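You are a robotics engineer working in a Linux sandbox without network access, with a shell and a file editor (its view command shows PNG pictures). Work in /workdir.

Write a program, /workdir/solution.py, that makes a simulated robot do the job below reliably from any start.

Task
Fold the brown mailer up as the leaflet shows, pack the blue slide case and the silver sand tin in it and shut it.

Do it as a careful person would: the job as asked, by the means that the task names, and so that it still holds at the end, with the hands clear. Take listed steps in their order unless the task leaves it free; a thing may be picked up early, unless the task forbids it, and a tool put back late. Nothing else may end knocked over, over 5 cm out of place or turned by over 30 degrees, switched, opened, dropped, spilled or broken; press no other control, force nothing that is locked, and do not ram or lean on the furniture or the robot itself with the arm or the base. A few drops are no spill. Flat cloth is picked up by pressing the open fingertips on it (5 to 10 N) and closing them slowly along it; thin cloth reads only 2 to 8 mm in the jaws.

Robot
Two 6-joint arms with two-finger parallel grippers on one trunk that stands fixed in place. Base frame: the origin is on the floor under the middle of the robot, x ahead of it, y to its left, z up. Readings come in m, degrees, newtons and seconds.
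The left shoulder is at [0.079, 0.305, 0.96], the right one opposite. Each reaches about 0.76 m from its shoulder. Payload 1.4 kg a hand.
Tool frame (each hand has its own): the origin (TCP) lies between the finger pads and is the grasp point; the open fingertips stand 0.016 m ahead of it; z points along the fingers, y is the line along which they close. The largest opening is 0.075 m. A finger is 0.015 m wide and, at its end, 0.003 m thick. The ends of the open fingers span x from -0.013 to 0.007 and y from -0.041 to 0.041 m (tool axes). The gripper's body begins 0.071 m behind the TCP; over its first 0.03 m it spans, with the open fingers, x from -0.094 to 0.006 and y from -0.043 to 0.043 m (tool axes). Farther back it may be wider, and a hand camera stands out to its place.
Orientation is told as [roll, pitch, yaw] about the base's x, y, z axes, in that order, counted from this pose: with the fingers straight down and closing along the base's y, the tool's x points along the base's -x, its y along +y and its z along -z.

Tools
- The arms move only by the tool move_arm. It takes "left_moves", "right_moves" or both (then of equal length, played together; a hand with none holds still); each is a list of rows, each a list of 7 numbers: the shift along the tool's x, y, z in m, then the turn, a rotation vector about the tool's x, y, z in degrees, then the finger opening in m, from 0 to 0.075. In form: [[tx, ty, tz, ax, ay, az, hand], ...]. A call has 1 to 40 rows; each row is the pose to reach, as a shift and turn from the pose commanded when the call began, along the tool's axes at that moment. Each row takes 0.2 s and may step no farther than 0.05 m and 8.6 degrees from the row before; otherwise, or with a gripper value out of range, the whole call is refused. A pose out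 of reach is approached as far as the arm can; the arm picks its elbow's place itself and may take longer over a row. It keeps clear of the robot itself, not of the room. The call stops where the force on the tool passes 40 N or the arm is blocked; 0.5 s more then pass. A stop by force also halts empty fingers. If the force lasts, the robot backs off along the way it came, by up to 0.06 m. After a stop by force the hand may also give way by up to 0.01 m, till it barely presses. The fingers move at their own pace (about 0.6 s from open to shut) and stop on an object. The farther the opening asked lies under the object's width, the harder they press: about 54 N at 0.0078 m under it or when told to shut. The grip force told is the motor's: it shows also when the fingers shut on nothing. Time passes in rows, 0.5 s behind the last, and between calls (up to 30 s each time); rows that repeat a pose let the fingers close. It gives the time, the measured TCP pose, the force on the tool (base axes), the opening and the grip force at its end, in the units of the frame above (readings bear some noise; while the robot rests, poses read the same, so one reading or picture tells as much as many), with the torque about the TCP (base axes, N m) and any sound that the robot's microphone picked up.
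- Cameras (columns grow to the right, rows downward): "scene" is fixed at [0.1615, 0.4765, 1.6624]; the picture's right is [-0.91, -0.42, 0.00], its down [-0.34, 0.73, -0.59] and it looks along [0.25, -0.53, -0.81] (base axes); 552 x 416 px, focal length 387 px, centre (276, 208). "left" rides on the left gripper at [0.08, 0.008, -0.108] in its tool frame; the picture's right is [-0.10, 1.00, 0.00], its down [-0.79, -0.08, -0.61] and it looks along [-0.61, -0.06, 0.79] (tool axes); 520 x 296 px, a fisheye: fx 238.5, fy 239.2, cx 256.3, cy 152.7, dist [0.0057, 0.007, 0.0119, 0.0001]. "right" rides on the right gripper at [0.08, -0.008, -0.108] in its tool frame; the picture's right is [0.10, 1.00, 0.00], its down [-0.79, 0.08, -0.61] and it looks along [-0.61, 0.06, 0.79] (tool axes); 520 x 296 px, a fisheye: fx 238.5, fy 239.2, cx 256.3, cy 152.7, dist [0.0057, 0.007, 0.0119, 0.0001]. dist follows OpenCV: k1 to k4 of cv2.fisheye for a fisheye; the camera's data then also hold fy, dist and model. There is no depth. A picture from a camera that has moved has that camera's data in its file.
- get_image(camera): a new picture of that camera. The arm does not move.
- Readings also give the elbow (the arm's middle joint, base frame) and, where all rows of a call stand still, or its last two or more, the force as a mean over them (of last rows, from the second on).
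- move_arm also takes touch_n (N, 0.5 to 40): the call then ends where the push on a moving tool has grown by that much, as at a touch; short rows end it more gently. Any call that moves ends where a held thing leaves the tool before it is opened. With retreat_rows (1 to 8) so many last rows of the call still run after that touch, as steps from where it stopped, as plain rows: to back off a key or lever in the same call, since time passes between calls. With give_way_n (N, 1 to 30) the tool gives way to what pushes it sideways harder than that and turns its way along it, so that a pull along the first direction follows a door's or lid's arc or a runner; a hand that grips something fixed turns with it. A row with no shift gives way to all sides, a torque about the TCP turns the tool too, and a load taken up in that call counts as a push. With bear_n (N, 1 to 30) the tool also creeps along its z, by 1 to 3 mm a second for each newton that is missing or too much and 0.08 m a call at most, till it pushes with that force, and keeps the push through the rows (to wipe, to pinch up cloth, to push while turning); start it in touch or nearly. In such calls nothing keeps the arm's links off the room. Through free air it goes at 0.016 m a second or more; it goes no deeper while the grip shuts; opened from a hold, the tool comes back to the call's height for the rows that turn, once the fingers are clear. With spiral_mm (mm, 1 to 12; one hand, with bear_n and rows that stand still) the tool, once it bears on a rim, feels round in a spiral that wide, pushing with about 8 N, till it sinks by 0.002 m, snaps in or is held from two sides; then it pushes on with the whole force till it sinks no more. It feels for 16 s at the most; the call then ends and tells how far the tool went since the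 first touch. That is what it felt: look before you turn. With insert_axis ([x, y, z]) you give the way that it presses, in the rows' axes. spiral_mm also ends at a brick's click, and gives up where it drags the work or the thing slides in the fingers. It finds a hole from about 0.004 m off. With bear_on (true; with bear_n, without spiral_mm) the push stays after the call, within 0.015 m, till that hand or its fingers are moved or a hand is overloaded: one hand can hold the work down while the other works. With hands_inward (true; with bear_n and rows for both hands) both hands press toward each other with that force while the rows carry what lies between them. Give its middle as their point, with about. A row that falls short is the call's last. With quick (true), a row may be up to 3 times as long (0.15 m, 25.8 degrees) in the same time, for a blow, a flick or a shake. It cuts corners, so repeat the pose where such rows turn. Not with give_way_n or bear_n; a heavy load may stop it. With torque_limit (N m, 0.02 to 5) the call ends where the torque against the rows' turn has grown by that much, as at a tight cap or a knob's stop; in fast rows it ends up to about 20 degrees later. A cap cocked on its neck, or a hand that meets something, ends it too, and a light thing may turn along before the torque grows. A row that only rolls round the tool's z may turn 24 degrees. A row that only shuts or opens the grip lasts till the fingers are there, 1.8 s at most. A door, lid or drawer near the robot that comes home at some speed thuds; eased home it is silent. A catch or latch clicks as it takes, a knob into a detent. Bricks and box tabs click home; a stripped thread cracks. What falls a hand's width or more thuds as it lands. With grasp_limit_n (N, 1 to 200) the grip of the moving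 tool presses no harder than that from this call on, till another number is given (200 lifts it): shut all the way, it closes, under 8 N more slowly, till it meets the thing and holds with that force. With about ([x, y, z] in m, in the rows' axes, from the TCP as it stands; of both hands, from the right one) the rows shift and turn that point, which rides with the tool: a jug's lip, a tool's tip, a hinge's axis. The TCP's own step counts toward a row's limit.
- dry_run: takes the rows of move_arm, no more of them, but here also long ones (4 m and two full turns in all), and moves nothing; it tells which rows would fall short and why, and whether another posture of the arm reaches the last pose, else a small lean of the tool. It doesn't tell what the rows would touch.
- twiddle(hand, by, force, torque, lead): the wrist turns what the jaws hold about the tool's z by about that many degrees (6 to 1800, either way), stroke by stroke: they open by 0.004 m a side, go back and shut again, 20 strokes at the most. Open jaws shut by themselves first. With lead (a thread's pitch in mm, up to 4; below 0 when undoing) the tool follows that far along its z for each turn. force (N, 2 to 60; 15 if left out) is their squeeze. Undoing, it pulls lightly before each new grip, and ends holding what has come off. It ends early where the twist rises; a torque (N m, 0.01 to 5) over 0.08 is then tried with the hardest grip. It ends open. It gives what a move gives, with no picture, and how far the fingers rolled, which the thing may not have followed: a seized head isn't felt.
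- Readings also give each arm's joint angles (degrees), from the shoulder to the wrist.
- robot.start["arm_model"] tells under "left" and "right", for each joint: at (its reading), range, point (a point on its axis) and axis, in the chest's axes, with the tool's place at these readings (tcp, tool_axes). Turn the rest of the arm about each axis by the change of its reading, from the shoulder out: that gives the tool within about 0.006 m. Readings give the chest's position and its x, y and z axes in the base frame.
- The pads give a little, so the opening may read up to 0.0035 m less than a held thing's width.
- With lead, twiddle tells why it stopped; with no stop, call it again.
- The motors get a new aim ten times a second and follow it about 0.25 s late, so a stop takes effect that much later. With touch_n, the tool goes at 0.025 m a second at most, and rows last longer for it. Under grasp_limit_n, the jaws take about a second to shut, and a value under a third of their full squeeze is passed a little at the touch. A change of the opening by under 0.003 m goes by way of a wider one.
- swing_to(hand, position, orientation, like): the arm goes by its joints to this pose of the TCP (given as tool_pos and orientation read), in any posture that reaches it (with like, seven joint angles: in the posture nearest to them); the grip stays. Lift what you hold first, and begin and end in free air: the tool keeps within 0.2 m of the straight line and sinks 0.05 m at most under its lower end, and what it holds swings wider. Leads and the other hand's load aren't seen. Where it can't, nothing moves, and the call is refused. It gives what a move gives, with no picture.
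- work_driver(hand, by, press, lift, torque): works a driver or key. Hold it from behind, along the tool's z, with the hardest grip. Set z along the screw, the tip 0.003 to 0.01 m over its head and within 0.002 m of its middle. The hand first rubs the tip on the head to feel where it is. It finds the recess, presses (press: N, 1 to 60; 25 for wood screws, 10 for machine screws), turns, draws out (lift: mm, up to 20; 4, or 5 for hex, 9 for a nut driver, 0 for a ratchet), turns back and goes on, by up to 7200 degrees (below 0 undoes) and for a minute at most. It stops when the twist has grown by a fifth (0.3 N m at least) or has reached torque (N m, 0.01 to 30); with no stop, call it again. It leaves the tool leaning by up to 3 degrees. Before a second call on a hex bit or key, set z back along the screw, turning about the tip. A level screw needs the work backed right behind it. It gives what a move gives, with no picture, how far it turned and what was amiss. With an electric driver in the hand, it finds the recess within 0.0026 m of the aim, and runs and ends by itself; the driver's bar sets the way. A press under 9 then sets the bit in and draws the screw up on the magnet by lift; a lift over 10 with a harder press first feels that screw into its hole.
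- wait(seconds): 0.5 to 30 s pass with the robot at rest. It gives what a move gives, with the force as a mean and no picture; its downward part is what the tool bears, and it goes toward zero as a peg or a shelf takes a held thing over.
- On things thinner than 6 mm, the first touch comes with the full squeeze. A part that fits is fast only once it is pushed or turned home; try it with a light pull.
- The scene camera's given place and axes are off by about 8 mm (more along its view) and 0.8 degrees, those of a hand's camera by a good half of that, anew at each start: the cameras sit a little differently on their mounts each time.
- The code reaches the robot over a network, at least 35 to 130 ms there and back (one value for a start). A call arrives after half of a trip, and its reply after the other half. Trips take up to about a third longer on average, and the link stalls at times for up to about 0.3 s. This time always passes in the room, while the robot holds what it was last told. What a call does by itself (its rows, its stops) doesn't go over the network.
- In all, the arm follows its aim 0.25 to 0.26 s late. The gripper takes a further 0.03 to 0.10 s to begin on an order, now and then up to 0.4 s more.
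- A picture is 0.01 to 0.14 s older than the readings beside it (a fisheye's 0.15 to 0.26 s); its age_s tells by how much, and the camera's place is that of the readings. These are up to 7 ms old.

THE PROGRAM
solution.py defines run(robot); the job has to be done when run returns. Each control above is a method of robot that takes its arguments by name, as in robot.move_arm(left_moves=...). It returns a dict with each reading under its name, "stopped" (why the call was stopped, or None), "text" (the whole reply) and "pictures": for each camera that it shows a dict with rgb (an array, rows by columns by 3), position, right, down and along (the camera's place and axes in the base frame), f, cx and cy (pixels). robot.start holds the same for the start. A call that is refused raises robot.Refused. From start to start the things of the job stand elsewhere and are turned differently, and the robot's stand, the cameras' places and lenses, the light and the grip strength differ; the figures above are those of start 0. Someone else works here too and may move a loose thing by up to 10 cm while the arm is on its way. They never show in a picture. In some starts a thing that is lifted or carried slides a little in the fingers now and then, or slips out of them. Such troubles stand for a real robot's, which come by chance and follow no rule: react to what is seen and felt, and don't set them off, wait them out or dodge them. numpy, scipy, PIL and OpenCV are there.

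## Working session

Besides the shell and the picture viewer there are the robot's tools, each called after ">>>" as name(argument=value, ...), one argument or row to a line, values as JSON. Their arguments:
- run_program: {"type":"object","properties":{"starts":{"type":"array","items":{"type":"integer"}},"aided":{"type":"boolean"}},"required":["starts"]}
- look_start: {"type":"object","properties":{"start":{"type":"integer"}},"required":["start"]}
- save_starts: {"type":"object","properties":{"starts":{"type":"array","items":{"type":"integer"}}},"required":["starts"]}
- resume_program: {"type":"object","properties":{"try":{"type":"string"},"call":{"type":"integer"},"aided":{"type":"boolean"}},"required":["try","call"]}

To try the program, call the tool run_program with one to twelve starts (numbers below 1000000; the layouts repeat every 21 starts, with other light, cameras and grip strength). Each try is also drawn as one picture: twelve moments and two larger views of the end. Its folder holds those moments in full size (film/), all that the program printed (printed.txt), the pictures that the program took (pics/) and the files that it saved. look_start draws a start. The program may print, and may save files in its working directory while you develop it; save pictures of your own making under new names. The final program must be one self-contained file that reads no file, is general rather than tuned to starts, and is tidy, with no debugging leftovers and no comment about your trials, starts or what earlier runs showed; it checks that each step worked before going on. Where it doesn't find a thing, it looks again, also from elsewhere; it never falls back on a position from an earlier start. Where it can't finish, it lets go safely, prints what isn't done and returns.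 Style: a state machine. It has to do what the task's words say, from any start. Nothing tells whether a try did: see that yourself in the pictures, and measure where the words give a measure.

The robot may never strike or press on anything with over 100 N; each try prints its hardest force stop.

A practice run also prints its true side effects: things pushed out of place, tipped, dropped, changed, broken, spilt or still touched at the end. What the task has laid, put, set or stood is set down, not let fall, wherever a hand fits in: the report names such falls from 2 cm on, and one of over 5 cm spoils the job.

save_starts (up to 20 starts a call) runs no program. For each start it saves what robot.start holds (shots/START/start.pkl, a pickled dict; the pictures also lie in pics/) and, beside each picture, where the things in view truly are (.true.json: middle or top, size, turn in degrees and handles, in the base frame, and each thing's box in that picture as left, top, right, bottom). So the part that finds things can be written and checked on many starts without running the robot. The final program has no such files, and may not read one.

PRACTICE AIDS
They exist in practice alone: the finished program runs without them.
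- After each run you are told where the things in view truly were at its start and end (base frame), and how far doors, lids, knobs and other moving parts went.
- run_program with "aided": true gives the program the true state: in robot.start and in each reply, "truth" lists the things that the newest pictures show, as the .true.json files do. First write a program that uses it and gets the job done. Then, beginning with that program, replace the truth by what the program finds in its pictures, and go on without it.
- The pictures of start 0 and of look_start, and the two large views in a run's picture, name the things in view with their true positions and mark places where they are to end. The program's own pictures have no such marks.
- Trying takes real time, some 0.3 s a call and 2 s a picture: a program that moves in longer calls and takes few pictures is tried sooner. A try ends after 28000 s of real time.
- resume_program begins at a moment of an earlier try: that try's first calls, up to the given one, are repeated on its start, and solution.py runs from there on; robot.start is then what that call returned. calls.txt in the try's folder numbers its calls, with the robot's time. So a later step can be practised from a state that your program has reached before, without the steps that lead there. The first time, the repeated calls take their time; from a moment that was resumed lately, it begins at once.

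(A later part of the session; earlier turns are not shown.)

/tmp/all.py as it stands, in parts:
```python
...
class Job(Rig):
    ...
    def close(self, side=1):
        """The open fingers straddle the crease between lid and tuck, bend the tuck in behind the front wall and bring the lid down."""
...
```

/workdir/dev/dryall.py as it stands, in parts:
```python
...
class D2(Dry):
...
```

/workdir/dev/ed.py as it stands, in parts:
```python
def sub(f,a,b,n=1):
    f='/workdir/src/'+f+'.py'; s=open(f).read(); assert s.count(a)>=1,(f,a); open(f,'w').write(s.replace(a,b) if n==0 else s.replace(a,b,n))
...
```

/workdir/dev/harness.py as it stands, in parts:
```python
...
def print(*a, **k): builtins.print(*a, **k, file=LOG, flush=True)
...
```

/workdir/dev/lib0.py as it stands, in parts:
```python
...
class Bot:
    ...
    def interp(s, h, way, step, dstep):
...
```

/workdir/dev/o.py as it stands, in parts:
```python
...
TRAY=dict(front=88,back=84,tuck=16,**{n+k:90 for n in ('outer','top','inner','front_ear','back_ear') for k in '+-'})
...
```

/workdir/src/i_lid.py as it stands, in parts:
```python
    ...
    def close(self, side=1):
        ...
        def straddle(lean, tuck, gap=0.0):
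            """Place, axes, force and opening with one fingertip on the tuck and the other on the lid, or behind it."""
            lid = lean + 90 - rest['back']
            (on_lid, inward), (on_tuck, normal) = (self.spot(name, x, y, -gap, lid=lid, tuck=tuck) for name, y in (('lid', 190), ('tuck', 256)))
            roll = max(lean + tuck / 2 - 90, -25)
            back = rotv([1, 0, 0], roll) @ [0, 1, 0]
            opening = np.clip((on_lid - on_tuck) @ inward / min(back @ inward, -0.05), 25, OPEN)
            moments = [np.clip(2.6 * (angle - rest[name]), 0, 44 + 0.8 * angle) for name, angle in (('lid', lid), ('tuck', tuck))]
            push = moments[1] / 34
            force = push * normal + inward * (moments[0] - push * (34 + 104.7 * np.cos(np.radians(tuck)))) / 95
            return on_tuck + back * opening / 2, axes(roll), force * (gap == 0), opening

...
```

```bash
cd /workdir; cat dev/dryall.py dev/o.py dev/harness.py; cat src/d_belief.py
```

```text
exec(open('/workdir/dev/o.py').read())
L=pickle.load(open('/workdir/dev/layouts.pkl','rb'))
class D2(Dry):
    width=2.; log=None
    def spy(s,*a,**k): return True
    def overlook(s,h):
        Dry.overlook(s,h); s.view=View(s.robot.start['pictures']['scene'])
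    def opening(s,h): return max(s.command[h][2],s.width) if hasattr(s,'command') else OPEN
    def take(s,name,tilts):
        s.width=SIZE[name][1]; r=Dry.take(s,name,tilts)
        if r is None: s.width=2.
        s.log.append('%s%s'%(name[0],'-' if r is None else '(%s,%d,%d)'%(r[0][0],*r[1:]))); return r
    def bring(s,*a): Dry.bring(s,*a); s.width=2.
    def seat(s,side): s.width=8.; Dry.seat(s,side); s.width=2.
    def recognise(s,*a): return 1.
    def force(s,*a,**k): return np.array([0,0,-7.])
    def inspect(s):
        for h in HANDS: s.rest(h); s.fly(h,(*forward(h,s.viewpoints(h,1)[0])[:2],OPEN)); s.rest(h)
    def find_inside(s,n,first='right'): s.overlook(first); s.rest(first); s.packed[n]=24; s.others.pop(n,None); return True
    def draw_near(s,n): s.log.append('draw'); Dry.draw_near(s,n)
STEPS='lay_out lay_out scoop_tuck raise_walls turn_box build_side:1 build_side:-1 pack:TIN pack:CASE fold_wing:1 fold_wing:-1 bend_tuck close'
def one(k,seed,steps=STEPS):
    l=L[k]; j=D2(*l['brown mailer'],seed); j.table=l['table']; j.others['leaflet']=l['leaflet']; j.foot=l['leaflet'][:,0].min(); j.log=[]
    for n in SIZE: j.lay(n,l[n])
    out=[]; j.laid_out()
    for st in steps.split():
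        f,*a=st.split(':'); j.worst=(99,); j.tries[(f,*map(eval,a))]+=1
        try:
            if f=='unhold': j.lift('left'); j.rest('right'); j.rest('left')
            else: getattr(j,f)(*map(eval,a))
            if j.worst[0]<1: out.append('%s %s'%(st,j.worst))
        except Trouble as e: out.append('%s FAIL %s'%(st,e)); break
    print(k,seed,j.path[-1] if j.path is not None else '',*j.log,'|',*out,flush=True); return j
if __name__=='__main__':
    for k in eval(sys.argv[1]):
        for seed in eval(sys.argv[2]): one(k,seed*100+k if seed else 0,*sys.argv[3:])
import glob, json, pickle, time, os, sys
open('/tmp/all.py','w').write(''.join(open(_f).read() for _f in sorted(glob.glob('/workdir/src/[a-y]_*.py')))); exec(compile(open('/tmp/all.py').read(),'/tmp/all.py','exec'))
from PIL import Image
np.set_printoptions(precision=1,suppress=True,linewidth=170)
def loadpic(f):
    f=f.replace('.png',''); c=json.load(open(f+'.json')); c['rgb']=np.array(Image.open(f+'.png').convert('RGB')); return c
def draw(view,mailer,sc=1.3):
    im=cv2.resize(view.rgb,None,fx=sc,fy=sc,interpolation=cv2.INTER_CUBIC)
    idx,P,uv,n,o=visible_edges(view,mailer)
    if len(idx):
        off,pl,hid=find_edges(view,uv,n,o,3)
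        for p,oo,f,l,h in zip(uv,o,off,pl,hid):
            col=(120,120,255) if h else ((0,255,0) if oo else (0,255,255)) if (l>0.3 and abs(f)<1.5) else (255,0,0)
            cv2.circle(im,tuple(np.round((p+0.5)*sc-0.5).astype(int)),1,col,-1)
    return im
def sheet(ims,cols,out='/workdir/pics/a.png'):
    h=max(i.shape[0] for i in ims); w=max(i.shape[1] for i in ims); rows=(len(ims)+cols-1)//cols
    W=np.zeros((rows*h,cols*w,3),np.uint8)
    for k,i in enumerate(ims): W[k//cols*h:k//cols*h+i.shape[0],k%cols*w:k%cols*w+i.shape[1]]=i
    Image.fromarray(W).save(out)
def things(k,cam='scene'):
    return {t['name']:t for t in json.load(open(f'/workdir/shots/{k}/pics/000_{cam}.true.json'))['things']}
class FakeRobot:
    """plays moves perfectly; no pictures"""
    def __init__(s,k=6): s.start=pickle.load(open(f'/workdir/shots/{k}/start.pkl','rb'))
def offline(x,y,yaw,**ang):
    j=Job(FakeRobot()); j.belief.mean[PLACE]=x,y,yaw
    for k,v in ang.items(): j.belief.mean[CREASE[k]]=v
    j.mailer=j.belief.mailer(); return j
def sketch(j,qs,views=((90,0),(0,0),(0,89.9)),sc=0.9,size=(500,380),c=(0,0,110)):
    """qs: list of (hand,q,opening); box frame"""
    m=j.mailer; loc=lambda P:(P-m.origin)@m.axes; polys=[]; ims=[]
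    for n,(Rn,t) in fold(m.angles).items(): polys.append((np.c_[PANELS[n][3],np.full(len(PANELS[n][3]),1.5)]@Rn.T+t,(200,160,100),0))
    for hand,q,g in qs:
        col=(90,90,220) if hand=='left' else (90,200,90); p,R,_=j.belief.true_pose(hand,q)
        for b in hull_points(g).reshape(-1,8,3): polys.append((loc(b@R.T+p),col,1))
        for b in j.limbs(hand,q): polys.append((loc(b[None]),col,2))
    for az,el in views:
        a,e=np.radians([az,el]); d=np.array([np.sin(a)*np.cos(e),-np.cos(a)*np.cos(e),np.sin(e)]); r=np.array([np.cos(a),np.sin(a),0]); u=np.cross(d,r)
        im=np.full((size[1],size[0],3),255,np.uint8)
        for P,col,kind in sorted(polys,key=lambda t:(t[0]@d).mean()):
            Q=P-c; uv=np.c_[size[0]/2+sc*Q@r,size[1]/2-sc*Q@u].astype(np.int32)
            if kind==2: uv=cv2.ellipse2Poly(tuple(map(int,uv[0])),(int(LIMB*sc),)*2,0,0,360,20)
            if kind: uv=cv2.convexHull(uv)
            ov=im.copy(); cv2.fillPoly(ov,[uv],col); im=cv2.addWeighted(im,0.5,ov,0.5,0); cv2.polylines(im,[uv],True,(0,0,0),1)
        ims.append(im)
    return np.hstack(ims)
def gaps(j,hand,q,g,skip=2,panels=NAMES):
    """nearest (mm, part, panel), leaving out the fingertips"""
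    p,R,_=j.belief.true_pose(hand,q); B=hull(g); out=[]; balls=j.limbs(hand,q)
    nm=['body','motor','cam']+['fin%d'%(i//2) for i in range(10)]
    for n,pts,Rn,t in zip(NAMES,PANEL_POINTS,*j.mailer.panels()):
        if n not in panels: continue
        P=pts@Rn.T+t; near=((P-p)@R)[:,None]
        d=np.linalg.norm(np.maximum(np.maximum(B[:,0]-near,near-B[:,1]),0),axis=2).min(0)
        out+=[(round(v),a,n) for i,(v,a) in enumerate(zip(d,nm)) if not 3<=i<3+2*skip]+[(round(cdist(balls,P).min()-LIMB),'arm',n)]
    out.append((round(min((hull_points(g)[:24]@R.T+p)[:,2].min(),balls[:,2].min()-LIMB)-TABLE),'any','table'))
    return sorted(set(out))[:3]
class Dry(Job):
    """plays steps offline; records reach margins"""
    def __init__(s,x,y,yaw,seed=0,**ang):
        Job.__init__(s,FakeRobot()); s.belief.mean[PLACE]=x,y,yaw; s.worst=(99,); s.low=(99,)
        if seed:
            r=np.random.default_rng(seed)
            for h in HANDS: s.belief.mean[ARM[h]]=r.normal(size=len(ARM_SD))*ARM_SD
        for k,v in ang.items(): s.belief.mean[CREASE[k]]=v
        s.mailer=s.belief.mailer()
        for h in HANDS: s.command[h]=(np.array([300.,420*SIDE[h],930]),aim(0,0,180),OPEN)
    unl={}
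    def way(s,h,place,R,force=(0,0,0),grip=None,at=TIP):
        w=Job.way(s,h,place,R,force,grip,at)
        if np.any(force): s.unl[np.round(w[0],3).tobytes()]=Job.way(s,h,place,R,at=at)[:2]
        return w
    def read_pose(s,h): return s.unl.get(np.round(s.command[h][0],3).tobytes(),s.command[h][:2]) if hasattr(s,'command') else Job.read_pose(s,h)
    def opening(s,h): return max(s.command[h][2],2.) if hasattr(s,'command') else OPEN
    def move(s,ways,step=45.,turn=8.,**k):
        for h in ways:
            for row in s.rows(h,ways[h],step,turn):
                q,m=inverse(h,*row[:2]); s.command[h]=row
                if m<s.worst[0]: s.worst=(round(m),h,np.round(q),np.round(s.pose(h)[0]))
        s.clicks+=2
    def look(s,*a,**k): return 1.
    def require(s,**k): pass
    def picture(s,*a): pass
    def say(s,*a,**k): pass
    def save(s,*a): pass
    def wait(s,*a): pass
    def touch_table(s,*a): return 0.
def dry(steps,places,ang={},seeds=(0,1,2,3)):
    for P in places:
        for seed in seeds:
            j=Dry(*P,seed,**ang); out=[]
            for st in steps.split():
                f,*a=st.split(':'); j.worst=(99,)
                try: getattr(j,f)(*map(eval,a)); out.append('%s %s'%(st,j.worst[0] if j.worst[0]>6 else j.worst))
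                except Trouble as e: out.append('%s FAIL %s'%(st,e)); break
            print(P,seed,*out,sep=' | ')
TRAY=dict(front=88,back=84,tuck=16,**{n+k:90 for n in ('outer','top','inner','front_ear','back_ear') for k in '+-'})
def shots(run):
    """[(shot, View, Belief after)] of a run"""
    d=sorted(glob.glob('/workdir/runs/%s*'%run),key=len)[0]; out=[]; files=sorted(glob.glob(d+'/pics/*.png'))
    S=pickle.load(open(d+'/shots.pkl','rb')); files=files[len(files)-len(S):]
    for s,f in zip(S,files):
        assert s['cam'] in f,(s['cam'],f)
        v=View(loadpic(f),s['view']['tone']); v.__dict__.update(s['view']); b=Belief(); b.__dict__.update(s.get('post',s['prior'])); out.append((s,v,b))
    return out

# ======================= dev harness
import time, pickle, base64, zlib, traceback
np.set_printoptions(precision=1, suppress=True, linewidth=170)
TN = {'front wall': 'front', 'back wall': 'back', 'lid': 'lid', 'tuck flap': 'tuck'}
for _k, _s in (('left', '-'), ('right', '+')):
    TN.update({_k + ' lid wing': 'wing' + _s, _k + ' front ear': 'front_ear' + _s, _k + ' back ear': 'back_ear' + _s, _k + ' outer wall': 'outer' + _s, _k + ' wall top': 'top' + _s, _k + ' inner wall': 'inner' + _s})
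import builtins
LOG = open('log.txt', 'w')
def print(*a, **k): builtins.print(*a, **k, file=LOG, flush=True)
T0 = time.time(); LIMIT = 1050
class Spy:
    def __init__(s, robot, n=0):
        s._r, s.n, s.start, s.Refused, s.ang, s.fresh, s.box, s.T = robot, n, robot.start, robot.Refused, {}, {}, None, {}
        s.note(robot.start)
    def note(s, r):
        T = {t['name']: t for t in r.get('truth', [])}
        if not T: return
        s.T.update(T)
        s.fresh = {v: T['brown mailer ' + k]['now'] for k, v in TN.items() if 'brown mailer ' + k in T}; s.ang.update(s.fresh)
        if 'brown mailer' in T: m = T['brown mailer']; s.box = np.array([m['centre'][0] * 1000, m['centre'][1] * 1000, m['yaw'], m['tilt'], m['centre'][2] * 1000 - 741])
    def __getattr__(s, name):
        def call(**kw):
            r = getattr(s._r, name)(**kw); s.n += 1; s.note(r)
            if r.get('time', 0) > LIMIT: raise TimeoutError('dev limit')
            snd = [l[:130] for l in r.get('text', '').split('\n') if l and not re.match(r"(time|(left|right)_(tool_pos|orientation|force|moment|grip_width|grasp_force|joint angles|elbow|mean force)|\w+ joints allow a turn about the tool's z of|chest \w+):", l)] if name != 'get_image' else []
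            if snd: print('   SOUND', s.n, snd)
            return r
        return call
def short(n): return n.replace('front_ear', 'fe').replace('back_ear', 'be').replace('outer', 'o').replace('inner', 'i').replace('wing', 'w')
class Dev(Job):
    gauge = np.zeros(3); quiet = False
    def boxerr(s):
        b = s.robot.box
        if b is None: return ''
        d = s.belief.mean[:3] - b[:3] - s.gauge; d[2] = wrap(d[2]); d[:2] = d[:2] @ s.mailer.axes[:2, :2]
        return 'box err %.0f %.0f %.1f' % tuple(d) + (' TILT %d z%.0f' % (b[3], b[4]) if b[3] else '')
    def news(s, k, v):
        new = abs(s.told.get(k, 0) - v) > 1.5
        if new: s.told[k] = v
        return new
    told = {}
    def say(s, tag, *hs, at=TIP):
        if s.quiet: return
        print('%d %s' % (s.robot.n, tag), *['%s%s F%s w%.1f' % (h[0].upper(), s.pose(h, at)[0], s.force(h, at), s.opening(h)) for h in hs], '|', s.boxerr(), ' '.join('%s=%.0f' % (short(k), v) for k, v in s.robot.fresh.items() if s.news(k, v)))
    def picture(s, camera):
        v = Job.picture(s, camera); s.shots.append(dict(n=s.robot.n, cam=camera, prior=copy.deepcopy(s.belief.__dict__), ang=dict(s.robot.ang), fresh=dict(s.robot.fresh), box=s.robot.box, view={k: getattr(v, k) for k in ('p', 'pivot', 'hand', 'joints', 'tone')})); return v
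    def look(s, camera, *a, **k):
        q = Job.look(s, camera, *a, **k); s.shots[-1]['post'] = copy.deepcopy(s.belief.__dict__)
        if not s.quiet: print('%d look %s %.2f' % (s.robot.n, camera, q), s.boxerr(), ' '.join('%s=%.0f(%+.0f~%.0f)' % (short(k), v, s.mailer.angles[k] - v, s.belief.cov[CREASE[k], CREASE[k]] ** 0.5) for k, v in s.robot.fresh.items() if s.news(k, v) or (abs(s.mailer.angles[k] - v) > 4 and k[:3] not in ('top', 'inn'))))
        return q
    def save(s, name):
        d = {k: v for k, v in s.__dict__.items() if k not in ('robot', 'shots', 'belief', 'mailer', 'reading', 'view')}
        d['reading'] = {k: v for k, v in s.reading.items() if k not in ('pictures', 'truth')}
        pickle.dump((d, s.belief.__dict__, s.robot.n, s.robot.ang), open('ck_%s.pkl' % name, 'wb')); print('CHECKPOINT', name, 'call', s.robot.n, 't=%.0f cpu=%.0f wall=%.0f' % (s.reading['time'], time.process_time(), time.time() - T0))
def dev_run(robot, steps):
    spy = Spy(robot); j = Dev(spy); j.shots = []
    if CHECKPOINT:
        d, b, spy.n, ang = pickle.loads(zlib.decompress(base64.b64decode(CHECKPOINT))); j.__dict__.update(d); j.belief.__dict__.update(b); j.mailer = j.belief.mailer(); spy.ang = ang | spy.ang; j.told.update(spy.ang)
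    try:
        for st in steps:
            name = st if isinstance(st, str) else st.__name__
            j.quiet = name.startswith('-'); name = name.lstrip('-')
            if isinstance(st, str):
                f, *args = name.split(':'); getattr(j, f)(*[eval(a) for a in args]); name = name.replace(':', '').replace("'", '')
            else: st(j)
            if name == 'survey' and spy.box is not None:
                j.gauge = j.belief.mean[:3] - spy.box[:3]; j.gauge[2] = wrap(j.gauge[2]); print('gauge', j.gauge, 'box', j.belief.mean[:3])
            j.save(name)
        builtins.print('END', spy.n, j.shut, {k: v for k, v in j.tries.items() if v > 1})
    except Exception as e:
        print('call', spy.n, traceback.format_exc()[-900:]); builtins.print('FAIL', name, spy.n, repr(e)[:200])
    pickle.dump(j.shots, open('shots.pkl', 'wb'))
# ---------------------------------------------------------------- what is known
PLACE = np.arange(3)
CREASE = {name: 3 + i for i, name in enumerate(CREASES)}
# An arm's error: joint offsets, shift and turn of its base, of its tool, and a rest that holds near one posture only.
ARM_SD = np.array([2.0] * 6 + [12.0] * 3 + [0.7] * 3 + [1.5] * 3 + [0.5] * 3 + [1.0] * 3 + [0.25] * 3)
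ARM = {hand: 3 + len(CREASES) + len(ARM_SD) * i + np.arange(len(ARM_SD)) for i, hand in enumerate(HANDS)}
SCENE = ARM['right'][-1] + 1 + np.arange(6)
REACHES = (20, 14, 10, 7, 5, 4, 3, 3)


def cross_matrix(v):
    return np.cross(np.eye(3), v)


class Belief:
    """A Kalman filter over the mailer's place and creases and the errors of both arms and of the scene camera."""

    def __init__(self):
        sd = np.r_[[100.0, 100.0, 60.0], [0.3] * len(CREASES), ARM_SD, ARM_SD, [8.0] * 3, [0.8] * 3]
        self.mean, self.cov = np.zeros(len(sd)), np.diag(sd ** 2)
        self.posture, self.score = {hand: np.zeros(6) for hand in HANDS}, 0.0

    def mailer(self, x=None):
        x = self.mean if x is None else x
        return Mailer(*x[PLACE], {name: x[i] for name, i in CREASE.items()})

    def assume(self, index, value, sd):
        self.mean[index] = value
        self.cov[index, :] = self.cov[:, index] = 0
        self.cov[index, index] = np.square(sd)

    def loosen(self, index, sd):
        self.cov[index, index] += np.square(sd)

    def nearness(self, hand, q):
        return np.exp(-0.5 * np.sum(((q - self.posture[hand]) / 45) ** 2))

    def true_pose(self, hand, q, x=None):
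        """Where the TCP truly is at these joint readings, and how that changes with the arm's errors."""
        e = (self.mean if x is None else x)[ARM[hand]]
        near, shoulder = self.nearness(hand, q), MIRROR[hand] @ SHOULDER
        p, R, J = forward(hand, q + e[:6])
        one, nil = np.eye(3), np.zeros((3, 3))
        change = np.block([[np.radians(J[:3]), one, np.radians(cross_matrix(shoulder - p)), R, nil, near * one, nil],
                           [J[3:], nil, one, nil, R, nil, near * one]])
        p, R = shoulder + turn_by(e[9:12]) @ (p - shoulder) + e[6:9], turn_by(e[9:12]) @ R
        return p + R @ e[12:15] + near * e[18:21], turn_by(near * e[21:24]) @ R @ turn_by(e[15:18]), change

    def joints_for(self, hand, p, R):
        """The joint readings at which the TCP truly has this pose, and their margin."""
        offsets = self.mean[ARM[hand]][:6]
        goal_p, goal_R = p, R
        for _ in range(3):
            q, margin = inverse(hand, goal_p, goal_R)
            q = q - offsets
            got_p, got_R, _ = self.true_pose(hand, q)
            goal_p, goal_R = goal_p + p - got_p, R @ got_R.T @ goal_R
        return q, min(margin + 3, (q - RANGES[:, 0]).min(), (RANGES[:, 1] - q).min(), q[2] - ELBOW_KINK - 8)

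    def corrected(self, view, x=None):
        """The view with its camera where it truly is, the errors that this depends on, and how."""
        x = self.mean if x is None else x
        if view.hand is None:
            return view.moved(x[SCENE]), SCENE, np.eye(6)
        read_p, read_R, _ = forward(view.hand, view.joints)
        p, R, change = self.true_pose(view.hand, view.joints, x)
        return view.moved(np.r_[p - read_p, turn_of(R @ read_R.T)]), ARM[view.hand], change

    def arrive(self, view):
        """Let the posture-bound part of an arm's error fade as far as the arm has moved since its last picture."""
        if view.hand is not None:
            near, local = self.nearness(view.hand, view.joints), ARM[view.hand][18:]
            self.mean[local] *= near
            self.cov[local, :] *= near
            self.cov[:, local] *= near
            self.loosen(local, ARM_SD[18:] * np.sqrt(1.1 - near ** 2))
            self.posture[view.hand] = view.joints

    def slopes(self, view, x, P, panel, normal):
        """How far the pictures of points on panels move along the given normals for each unit of the state."""
        view, errors, change = self.corrected(view, x)
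        mailer, uv = self.mailer(x), view.project(P)
        Rs, ts = mailer.panels()
        pull = np.stack([((view.project(P + 0.1 * e) - uv) * normal).sum(1) * 10 for e in np.eye(3)], 1)
        J = np.zeros((len(P), len(x)))
        J[:, PLACE] = np.c_[pull[:, :2], np.radians(np.cross(P - mailer.origin, pull)[:, 2])]
        for carried, (name, i) in zip(CARRIES, CREASE.items()):
            (_, at, out, _), n = PANELS[name], NAMES.index(name)
            J[:, i] = np.radians(np.cross(P - (Rs[n] @ at + ts[n]), pull) @ (Rs[n] @ np.cross(out, UP))) * carried[panel]
        J[:, errors] = -np.c_[pull, np.radians(np.cross(P - view.pivot, pull))] @ change
        return J

    def fit(self, view, x, reaches=REACHES):
        """From state x on, fit the mailer's edges to the picture: (score, share of the edges found, state, information)."""
        prior = np.linalg.inv(self.cov)
        for reach in reaches:
            seen = self.corrected(view, x)[0]
            index, P, uv, normal, outline = visible_edges(seen, self.mailer(x))
            if len(index) < 8:
                return -np.inf, 0.0, x, prior
            offset, plain, hidden = find_edges(seen, uv, normal, outline, reach)
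            J = self.slopes(view, x, P, EDGE_PANEL[index], normal)
            worth = np.where(outline, 1.0, 0.1 if reach > 10 else 0.4)
            move = np.zeros(len(x))
            for spread in np.geomspace(reach, max(1.0, reach / 5), 5):
                w = plain * worth / (1 + ((offset - J @ move) / spread) ** 2) ** 2 / (4 * spread ** 2)
                information = (J.T * w) @ J + prior
                move = np.linalg.solve(information, J.T @ (w * offset) - prior @ (x - self.mean))
            x = x + move
        found, expected = (plain * worth * (np.abs(offset - J @ move) < 1.5)).sum(), (worth * ~hidden).sum()
        surprise = (x - self.mean) @ prior @ (x - self.mean)
        return found - 0.4 * (expected - found) - 0.5 * surprise, found / max(expected, 20), x, information

    def drawn_to(self, view, mailer):
        """The likeliest state in which the view shows the mailer at the given place."""
        corners = np.array(flip([(80, 50), (80, -50)]) + flip([(80, 50), (80, -50)], -1)) @ np.eye(2, 3)
        x, prior = self.mean.copy(), np.linalg.inv(self.cov)
        wanted = self.corrected(view)[0].project(corners @ mailer.axes.T + mailer.origin)
        normals = np.tile(np.eye(2), (4, 1))
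        for _ in range(4):
            P = corners @ self.mailer(x).axes.T + self.mailer(x).origin
            miss = (wanted - self.corrected(view, x)[0].project(P)).ravel()
            J = self.slopes(view, x, np.repeat(P, 2, 0), np.zeros(8, int), normals)
            x += np.linalg.solve(J.T @ J / 4 + prior, J.T @ miss / 4 - prior @ (x - self.mean))
        return x

    def observe(self, view, start=None):
        """Learn from a picture, trying other angles for the creases that are little known. Returns the share of edges found."""
        self.arrive(view)
        best = self.fit(view, self.mean if start is None else start)
        for i in CREASE.values():
            sd = np.sqrt(self.cov[i, i])
            if sd > 4:
                for step in (-2, -1, 1, 2):
                    x = best[2].copy()
                    x[i] = self.mean[i] + step * sd
                    best = max(best, self.fit(view, x, REACHES[2:]), key=lambda fit: fit[0])
        score, share, x, information = best
        self.score += max(score, 0)
        if share > 0.45:
            self.mean, self.cov = x, np.linalg.inv(information)
        return share
```

```bash
cd /workdir; cat > /tmp/e.py <<'E'
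exec(open('/workdir/dev/ed.py').read())
sub('i_lid',"roll = max(lean + tuck / 2 - 90, -25)","roll = max(lean + tuck / 2 - 90, np.interp(lean, [5, 32], [5, -25]))")
E
cat dev/ed.py; python3 /tmp/e.py; cat > /tmp/t.py <<'E'
exec(open('/workdir/dev/dryall.py').read().split("if __name__")[0])
for P in ((400,0,-91),(415,10,-96),(420,-30,-78),(425,25,-100),(385,-20,-85)):
  for seed in (0,1,2,3):
    j=D2(*P,seed,**(TRAY|{'tuck':45,'wing+':94,'wing-':94})); j.log=[]
    try: j.close(); print(P,seed,j.worst)
    except Trouble as e: print(P,seed,'FAIL',e,j.worst)
E
python3 /tmp/t.py
```

```text
def sub(f,a,b,n=1):
    f='/workdir/src/'+f+'.py'; s=open(f).read(); assert s.count(a)>=1,(f,a); open(f,'w').write(s.replace(a,b) if n==0 else s.replace(a,b,n))
def cut(f,a,b,new):
    f='/workdir/src/'+f+'.py'; s=open(f).read(); i=s.index(a); j=s.index(b,i) if b else len(s); open(f,'w').write(s[:i]+new+s[j:])
(400, 0, -91) 0 FAIL the left camera does not get over the mailer (15, 'left', array([ 11.,  33., 124.,  19.,  63., 103.]), array([-83., -22.,  69.]))
(400, 0, -91) 1 FAIL the left camera does not get over the mailer (15, 'left', array([ 12.,  21., 117.,  33.,  47., 103.]), array([-83., -22., 139.]))
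(400, 0, -91) 2 FAIL the left camera does not get over the mailer (15, 'left', array([ 12.,  34., 124.,  22.,  61., 103.]), array([-83., -22.,  69.]))
(400, 0, -91) 3 FAIL the left camera does not get over the mailer (15, 'left', array([  6.,  39., 117.,  24.,  62., 103.]), array([-83., -22.,  69.]))
(415, 10, -96) 0 FAIL the left camera does not get over the mailer (17, 'right', array([ 32.,  48.,  43.,  58.,  62., -46.]), array([-45.,  89., 219.]))
(415, 10, -96) 1 FAIL the left camera does not get over the mailer (23, 'left', array([-23.,   9., 106.,  65.,  90., -23.]), array([-408., -160.,  169.]))
(415, 10, -96) 2 FAIL the left camera does not get over the mailer (23, 'left', array([-23.,   9., 106.,  65.,  90., -23.]), array([-422., -143.,  180.]))
(415, 10, -96) 3 FAIL the left camera does not get over the mailer (12, 'right', array([ 31.,  50.,  39.,  57.,  63., -49.]), array([-45.,  89., 219.]))
(420, -30, -78) 0 FAIL the left arm does not reach [-112  -22   95] (99,)
(420, -30, -78) 1 FAIL the left arm does not reach [-112  -22   95] (99,)
(420, -30, -78) 2 FAIL the left arm does not reach [-112  -22   95] (99,)
(420, -30, -78) 3 FAIL the left arm does not reach [-112  -22   95] (99,)
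(425, 25, -100) 0 FAIL the left camera does not get over the mailer (9, 'right', array([ 32.,  52.,  36.,  60.,  65., -42.]), array([-45.,  89., 219.]))
(425, 25, -100) 1 FAIL the left camera does not get over the mailer (21, 'right', array([ 41.,  50.,  47.,  56.,  68., -40.]), array([-45.,  89., 219.]))
(425, 25, -100) 2 FAIL the left camera does not get over the mailer (19, 'right', array([ 35.,  46.,  45.,  55.,  69., -39.]), array([-45.,  89., 219.]))
(425, 25, -100) 3 FAIL the left camera does not get over the mailer (6, 'right', array([ 32.,  54.,  31.,  58.,  66., -44.]), array([-45.,  89., 219.]))
(385, -20, -85) 0 FAIL the left arm does not reach [-87. -22.  71.] (6, 'left', array([ 12.,  19., 135.,  11.,  50., 112.]), array([-108.,  -22.,   98.]))
(385, -20, -85) 1 FAIL the left arm does not reach [-87. -22.  71.] (5, 'left', array([ 13.,  20., 133.,  13.,  48., 113.]), array([-108.,  -22.,   98.]))
(385, -20, -85) 2 FAIL the left camera does not get over the mailer (1, 'left', array([ 18.,  14., 131.,  21.,  49., 117.]), array([-83., -22., 139.]))
(385, -20, -85) 3 FAIL the left camera does not get over the mailer (0, 'left', array([ 11.,  33., 130.,  12.,  63., 118.]), array([-83., -22.,  69.]))
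```

```bash
cd /workdir; cat src/f_job.py
```

```text
# ---------------------------------------------------------------- the job
SIGHT = np.array([-0.55, 0.0, 0.835])
CAMERA = np.array([80.0, 0.0, -108.0])


BLANK = np.vstack(PANEL_POINTS)
PLAIN = {CASE: 0.3, TIN: 0.38}
PACKING_TILT = 32
TRIES = {'lay_out': 8, 'build_side': 5, 'pack': 6, 'recover': 12}


class Job(Rig):
    def __init__(self, robot):
        super().__init__(robot)
        self.items, self.table, self.foot, self.path = {}, None, None, None
        self.locked, self.packed, self.shut = set(), {}, False
        self.guesses, self.tries = [], collections.Counter()

    def local(self, x, y, z):
        """A place over the table, in the mailer's frame."""
        return (np.array([x, y, TABLE + z]) - self.mailer.origin) @ self.mailer.axes

    def heading(self, azimuth, tilt, roll):
        """Tool axes in the mailer's frame for an azimuth of the robot's."""
        return aim(azimuth - self.mailer.yaw, tilt, roll)

    def survey(self):
        for hand in HANDS:
            self.grip(hand, OPEN)
        for hand in sorted(HANDS, key=lambda hand: -abs(self.read_pose(hand)[0][1])):
            self.rest(hand)
        view = self.picture('scene')
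        found, match = search_mailer(view, Mailer(400, 0, 0), np.arange(0, 360, 4))
        self.belief = Belief()
        self.belief.mean[PLACE] = found.x, found.y, found.yaw
        if self.belief.observe(view) < 0.5:
            raise Trouble('the mailer is not in sight')
        self.mailer, views = self.belief.mailer(), [view]
        for hand in HANDS:
            seen = 0
            for q in self.viewpoints(hand):
                self.fly(hand, (*forward(hand, q)[:2], None))
                seen += self.look(hand, search=seen < 2) > 0.6
                views.append(self.view)
            self.rest(hand)
            if seen < 3:
                raise Trouble(f'the {hand} camera does not find the mailer')
        views = [self.belief.corrected(view)[0] for view in views]
        self.table, self.others['leaflet'] = table_and_leaflet(views)
        self.foot = self.others['leaflet'][:, 0].min()
        for name in SIZE:
            if not any(self.notice(name, view) for view in views):
                self.seek(name)

    def viewpoints(self, hand, count=5):
        """Postures as unlike as can be from which a hand's camera overlooks the mailer, the highest first."""
        obstacles, options = self.obstacles(hand), []
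        for azimuth, tilt, roll, distance in itertools.product((0, 30, 60, 90), (0, 20, 40, 60), range(0, 360, 45), (270, 330)):
            R = self.heading(-SIDE[hand] * azimuth, tilt, roll)
            eye = np.array([0, 30, 0]) - R @ SIGHT * distance
            q, margin = self.posture(hand, eye, R, CAMERA)
            if margin > 6 and q[2] < 155 and eye[2] > 170 and (self.mailer.axes @ eye)[0] < 40 and self.clearance(hand, q, OPEN, obstacles) > 45:
                options.append((eye[2], q))
        if not options:
            raise Trouble(f'the {hand} camera does not get over the mailer')
        chosen = [max(options, key=lambda option: option[0])[1]]
        while len(chosen) < count:
            chosen.append(max((q for _, q in options), key=lambda q: np.linalg.norm((q - chosen) * [2, 2, 2, 1, 1, 0.6], axis=1).min()))
        return chosen[:1] + sorted(chosen[1:], key=lambda q: q[5] * np.sign(chosen[0][5]), reverse=True)


    # ------------------------------------------------------------ the things to pack
    def notice(self, name, view, near=None):
        """Find an item in a view, anywhere on the table or near a place, and note where it lies."""
        middle, half = (self.table.mean(0), np.diff(self.table, axis=0)[0] / 2) if near is None else (near[:2], (130, 130))
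        score, pose = find_item(view, name, middle, half)
        if score < PLAIN[name] + 0.05 * (near is None):
            return False
        self.lay(name, pose)
        return True

    def lay(self, name, pose):
        top = np.mgrid[-0.5:0.5:7j, -0.5:0.5:5j, 1:2].reshape(3, -1).T
        top = top[np.hypot(top[:, 0], top[:, 1]) < 0.51] if name == TIN else top
        self.items[name], self.others[name] = pose, top * SIZE[name] @ rotv(UP, pose[2]).T + [*pose[:2], TABLE]

    def spy(self, name, camera, near=None):
        self.look(camera)
        return self.notice(name, self.belief.corrected(self.view)[0], near)

    def seek(self, name):
        for hand in HANDS:
            self.rest(hand)
        if self.spy(name, 'scene'):
            return
        for azimuth, hand in itertools.product((0, -45, 45, -80), HANDS):
            self.rest(hand, azimuth * SIDE[hand])
            if self.spy(name, hand):
                return
        raise Trouble(f'the {name} is not in sight')

    def hand_for(self, name):
        """The nearer hand, the azimuth from its shoulder to the item, and the distance."""
        x, y, _ = self.items[name]
        hand = HANDS[int(y < 0)]
        x, y, _ = np.array([x, y, 0]) - MIRROR[hand] @ SHOULDER
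        return hand, np.degrees(np.arctan2(y, x)), np.hypot(x, y)

    def grasp_for(self, name, tilts):
        """The azimuth and tilt with which the nearer hand can best take an item, or None."""
        (hand, radial, _), (x, y, yaw) = self.hand_for(name), self.items[name]
        obstacles = self.obstacles(hand, but=name)
        turns = [wrap(yaw - radial + half) for half in (0, 180)] if name == CASE else np.arange(-90, 91, 15)
        for tilt, turn in itertools.product(tilts, sorted(turns, key=abs)):
            R = self.heading(radial + turn, tilt, 180)
            postures = [self.posture(hand, self.local(x, y, z), R) for z in (4, 80)]
            if all(margin > 3 and self.clearance(hand, q, OPEN, obstacles, TABLE - 20) > 8 for q, margin in postures):
                return radial + turn, tilt
        return None

    def take(self, name, tilts):
        """Grip an item; returns the hand and its azimuth and tilt, or None where no grasp with these tilts is at hand."""
        for _ in range(5):
            (hand, _, _), before, grasp = self.hand_for(name), self.items[name], self.grasp_for(name, tilts)
            if grasp is None:
                return None
            R = self.heading(*grasp, 180)
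            self.fly(hand, self.way(hand, self.local(*before[:2], 80), R, grip=OPEN))
            if not self.spy(name, hand, before):
                self.seek(name)
                continue
            x, y, yaw = self.items[name]
            twist = wrap(yaw - grasp[0], 180) * (name == CASE)
            if np.hypot(x - before[0], y - before[1]) > 15 or abs(twist) > 8:
                continue
            grasp = grasp[0] + twist, grasp[1]
            R = self.heading(*grasp, 180)
            self.go(hand, self.way(hand, self.local(x, y, 32), R), step=20)
            if self.spy(name, hand, before) and np.hypot(*(self.items[name][:2] - [x, y])) > 8:
                continue
            self.settle(hand, self.local(x, y, 4), R, step=12)
            self.grip(hand, 0, grasp_limit_n=30)
            self.say('took', hand)
            if -5 < self.opening(hand) - SIZE[name][1] < 3:
                del self.others[name]
                return hand, *grasp
            self.grip(hand, OPEN, loose=True, grasp_limit_n=200)
            self.lift(hand, 70)
        raise Trouble(f'the {name} does not come between the fingers')

    def bring(self, name, hand, stops):
        """Carry the held item through stops (place in the mailer's frame, azimuth, tilt), set it down at the last and open."""
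        steps = [step for a, b in zip(stops, stops[1:]) for step in np.linspace(a, b, int(np.abs(np.subtract(b, a)).max() / 25) + 2)[1:]]
        ways = [self.way(hand, step[:3], self.heading(*step[3:], 180)) for step in steps]
        place, R = steps[-1][:3], self.heading(*steps[-1][3:], 180)
        self.guesses = []
        try:
            self.go(hand, *ways[:-1], step=26)
            if self.opening(hand) < SIZE[name][1] - 8:
                raise Trouble(f'the {name} has slipped out')
        except Trouble:
            self.put_back(name, hand, ways)
            raise
        self.say('carried', hand)
        shift = self.settle(hand, place + 12 * UP, R, step=10)
        self.go(hand, self.way(hand, place + shift - 2 * UP, R), step=5, hold=1)
        self.say('down', hand)
        self.grip(hand, SIZE[name][1] + 7, hold=2, grasp_limit_n=200)
        self.lay(name, np.r_[(self.mailer.origin + self.mailer.axes @ place)[:2], steps[-1][3]])

    def put_back(self, name, hand, ways):
        """After a mishap on the way: carry the item back if it is still held, else note where it has left the fingers."""
        here = self.read_pose(hand)[0]
        if self.opening(hand) > SIZE[name][1] - 8 and self.reading[hand + '_grasp_force'] > 3:
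            nearest = np.argmin([np.linalg.norm(way[0] - here) for way in ways])
            self.go(hand, *ways[nearest::-1], (ways[0][0] - 16 * UP, *ways[0][1:]), step=12, hold=1, loose=True)
        self.lay(name, np.r_[(self.mailer.origin + self.mailer.axes @ self.pose(hand)[0])[:2], self.items[name][2]])

    def in_the_way(self, x, y, radius):
        if np.hypot((x - self.path[-1][0]) / (250 + radius), y / (295 + radius)) < 1:
            return True
        return any(cdist([[x, y]], (BLANK @ rotv(UP, pose[2]).T)[:, :2] + pose[:2]).min() < radius + 20 for pose in self.path)

    def berth(self, name, hand):
        """A free place beside the work, on a hand's side."""
        low, high = self.table
        places = itertools.product(range(300, 520, 20), SIDE[hand] * np.arange(340, 540, 20))
        for x, y in sorted(places, key=lambda place: np.hypot(place[0] - 400, abs(place[1]) - 400)):
            crowded = any(np.hypot(x - pose[0], y - pose[1]) < 130 for other, pose in self.items.items() if other != name)
            if x > low[0] + 80 and low[1] + 70 < y < high[1] - 70 and not crowded and not self.in_the_way(x, y, 45):
                return x, y
        raise Trouble(f'there is no free place for the {name}')

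    def draw_near(self, name):
        """Slide an item that lies too far off for a grasp toward the arm: the tin nipped at its near side, the case pressed on top."""
        hand, radial, _ = self.hand_for(name)
        press = 5.0 * (name == CASE)

        def spot(height, short):
            return np.r_[self.items[name][:2], height] - short * unit(radial)

        for tilt, height, short in ((20, 20, 0), (30, 20, 0), (40, 20, 0), (45, 20, 10)) if press else ((46, 7, 0), (48, 9, 5), (50, 11, 10), (52, 12, 17)):
            R = self.heading(radial, tilt, 180)
            if self.posture(hand, self.local(*spot(height, short)), R)[1] > 4:
                break
        self.fly(hand, self.way(hand, self.local(*spot(125, 55)), R, grip=OPEN))
        if not self.spy(name, hand, self.items[name]):
            return self.seek(name)
        start, obstacles = spot(height, short), self.obstacles(hand, but=name)[:, :2]

        def track(turn):
            return start - np.outer(np.arange(15, 125, 15), unit(radial + turn))

        turn = max(range(-60, 61, 15), key=lambda turn: min(cdist(track(turn)[:, :2], obstacles).min(), 60) - abs(turn) / 10)
        force = -(press * UP + (0.5 + 0.5 * press) * unit(radial + turn)) @ self.mailer.axes
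        self.go(hand, self.way(hand, self.local(*spot(height + 20, short + 15)), R, grip=0 if press else OPEN), step=15, hold=2)
        self.go(hand, self.way(hand, self.local(*start), R), self.way(hand, self.local(*start), R, -press * UP), step=5)
        self.grip(hand, 0, grasp_limit_n=12, loose=True)
        self.say('nipped', hand)
        self.go(hand, *[self.way(hand, self.local(*place), R, force) for place in track(turn)], step=12, hold=1, loose=True)
        self.say('drawn', hand)
        self.grip(hand, 0 if press else OPEN, grasp_limit_n=200, loose=True)
        self.lift(hand, 70)
        self.lay(name, np.r_[track(turn)[-1, :2], self.items[name][2]])
        self.grip(hand, OPEN)
        if not self.spy(name, hand, self.items[name]):
            self.seek(name)

    def park(self, name):
        """Set an item down beside the work, turned so that it is easy to take."""
        for _ in range(4):
            held = self.take(name, (0, 20, 32, 40))
            if held:
                hand, azimuth, tilt = held
                start, goal = self.items[name][:2], self.berth(name, hand)
                self.bring(name, hand, [(*self.local(*place, z), turn, tilt) for place, z, turn in
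                                        ((start, 4, azimuth), (start, 35, azimuth), (goal, 35, 0), (goal, 4, 0))])
                return self.lift(hand, 70)
            self.draw_near(name)
        raise Trouble(f'the {name} is out of reach')

    def at_hand(self, name):
        x, y, _ = self.items[name]
        return abs(y) > 200 and not self.in_the_way(x, y, SIZE[name][0] / 2) and self.grasp_for(name, [PACKING_TILT]) is not None

    def pack(self, name):
        """Take an item from the table and set it down in the box, beside the other one."""
        if np.hypot(*self.local(*self.items[name][:2], 0)[:2]) < 110 and self.find_inside(name):
            return
        held = self.take(name, [PACKING_TILT]) if abs(self.items[name][1]) > 180 else None
        if held is None:
            return self.park(name)
        hand, azimuth, tilt = held
        x = next((np.clip(other - 54 * np.sign(other), -40, 40) for other in self.packed.values()), 24)
        start, ahead = self.local(*self.items[name][:2], 4), wrap(self.mailer.yaw + 90)
        beside = np.sign(start[0]) * min(abs(start[0]), 200)
        self.bring(name, hand, [(*start, azimuth, tilt), (*start + 35 * UP, azimuth, tilt), (beside, -70, 90, ahead, tilt), (x, -70, 90, ahead, tilt),
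                                (x, -8, 88, ahead, tilt), (x, 3, 50, ahead, tilt), (x, 4, 7, ahead, tilt)])
        R = self.pose(hand)[1]
        self.go(hand, *[self.way(hand, np.array([x, y, z]), R) for y, z in ((2, 32), (-20, 75), (-75, 110))], step=15, hold=1)
        self.unsure(1, 0.5)
        if not self.find_inside(name, hand):
            raise Trouble(f'the {name} is not seen in the box')

    def find_inside(self, name, first='right'):
        for hand in (first, OTHER[first]):
            self.overlook(hand)
            score, pose = find_item(self.belief.corrected(self.view)[0], name, self.mailer.origin[:2], (36, 60), TABLE + CARD)
            self.say('inside %.2f %s' % (score, self.local(*pose[:2], 0)))
            self.rest(hand)
            if score > PLAIN[name] - 0.05:
                self.packed[name] = self.local(*pose[:2], 0)[0]
                self.others.pop(name, None)
                return True
        return False

    def overlook(self, hand):
        """Look into the box from above a side wall."""
        side = -SIDE[hand]
        self.fly(hand, self.way(hand, (65 * side, -12, 115), aim(90 + 90 * side, 0, 180), grip=OPEN))
        self.see(hand)

    # ------------------------------------------------------------ laying the blank out
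    def course(self, yaw):
        """Poses through which the flat blank gets to its work place, with the lid to one side, clear of the leaflet."""
        start = self.belief.mean[PLACE]
        goal = np.array([min(self.foot - 252, 440), -50 * unit(yaw)[0], start[2] + wrap(yaw - start[2])])
        poses = np.linspace(start, goal, int(np.abs((goal - start) * [1, 1, 3]).max() / 12) + 3)
        for pose in poses[1:-1]:
            extent = (BLANK @ rotv(UP, pose[2]).T)[:, 0]
            pose[0] = min(max(pose[0], self.table[0, 0] - 125 - extent.min()), self.foot - 22 - extent.max())
        return poses

    def clear(self):
        for name in SIZE:
            if not self.at_hand(name):
                self.park(name)
                self.rest(self.hand_for(name)[0])

    def drag(self):
        """Slide the blank along its course with the shut fingertips of both hands pressed on it."""
        middle = self.path[len(self.path) // 2]

        def track(hand, centre):
            """Where a hand presses at each pose of the course (in the mailer's present frame), its axes, and how well that suits."""
            spot = np.array([*centre, 0]) + 95 * SIDE[hand] * unit(90 - middle[2])
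            places = np.array([pose[:2] + (rotv(UP, pose[2]) @ spot)[:2] for pose in self.path])
            inset, (x, y) = places[:, 0].min() - self.table[0, 0] - 15, places.mean(0) - (MIRROR[hand] @ SHOULDER)[:2]
            places = np.array([self.local(*place, CARD) for place in places])
            # Upright fingers are best: tilted ones dig in when they are pushed ahead.
            for tilt in (3, 8, 14, 22):
                R = self.heading(np.degrees(np.arctan2(y, x)), tilt, 180)
                margin = min(self.posture(hand, place, R)[1] for place in (*places[::2], places[-1]))
                if margin > 15:
                    break
            return places, R, min(15, margin, inset) - tilt / 3

        centres = sorted(itertools.product((0, -25, 25), (30, 55, 5)), key=lambda centre: -min(track(hand, centre)[2] for hand in HANDS))
        centre = centres[max(self.tries['recover', ] - 1, 0) % 3]
        before = self.belief.mean[PLACE].copy()
        for hand in HANDS:
            places, R, _ = track(hand, centre)
            self.fly(hand, self.way(hand, places[0] + 60 * UP, R, grip=0))
            if self.look(hand) < 0.45 or np.abs(self.belief.mean[PLACE] - before).max() > 12:
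                raise Trouble('the mailer is not where it was')
        tracks, load = {hand: track(hand, centre)[:2] for hand in HANDS}, 7.0
        self.move({hand: [self.way(hand, places[0] + height * UP, R, -force * UP) for height, force in ((34, 0), (8, 0), (4, 0), (0, 0), (0, 3), (0, load))]
                   for hand, (places, R) in tracks.items()}, step=30)
        self.say('pressed', *HANDS)
        pulls = {hand: [4 * step / (np.linalg.norm(step) + 0.5) for step in np.gradient(places, axis=0)] for hand, (places, _) in tracks.items()}
        extra, last = {hand: np.zeros(3) for hand in HANDS}, len(self.path) - 1
        for first in range(0, last + 3, 3):
            for hand, (places, _) in tracks.items():
                lag = places[min(first, last)] - self.pose(hand)[0]
                extra[hand] = np.clip(extra[hand] + [0.12 * lag[0], 0.12 * lag[1], -0.7 * (load + self.force(hand)[2])], [-3, -3, -4], [3, 3, 8])
            steps = np.minimum(np.arange(first + 1, first + 4), last)
            self.move({hand: [self.way(hand, places[i], R, pulls[hand][i] + extra[hand] - load * UP) for i in steps] for hand, (places, R) in tracks.items()})
            self.say('drag %s %s' % (self.reading['left_force'], self.reading['right_force']), *HANDS)
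        self.belief.mean[PLACE] = self.path[-1]
        self.unsure(8, 4)
        self.say('dragged', *HANDS)
        for hand in HANDS:
            self.lift(hand, 110)
        for hand in HANDS:
            self.look(hand, search=hand == 'left')

    def laid_out(self):
        self.path = min((self.course(0), self.course(180)), key=lambda path: abs(path[-1, 2] - path[0, 2]))
        return (np.abs(self.path[-1] - self.path[0]) < [14, 25, 4.5]).all()

    def lay_out(self):
        """Clear the items away from the work and slide the blank to its place."""
        self.clear()
        if not self.laid_out():
            self.drag()
        if self.laid_out():
            for hand in HANDS:
                self.rest(hand)
```

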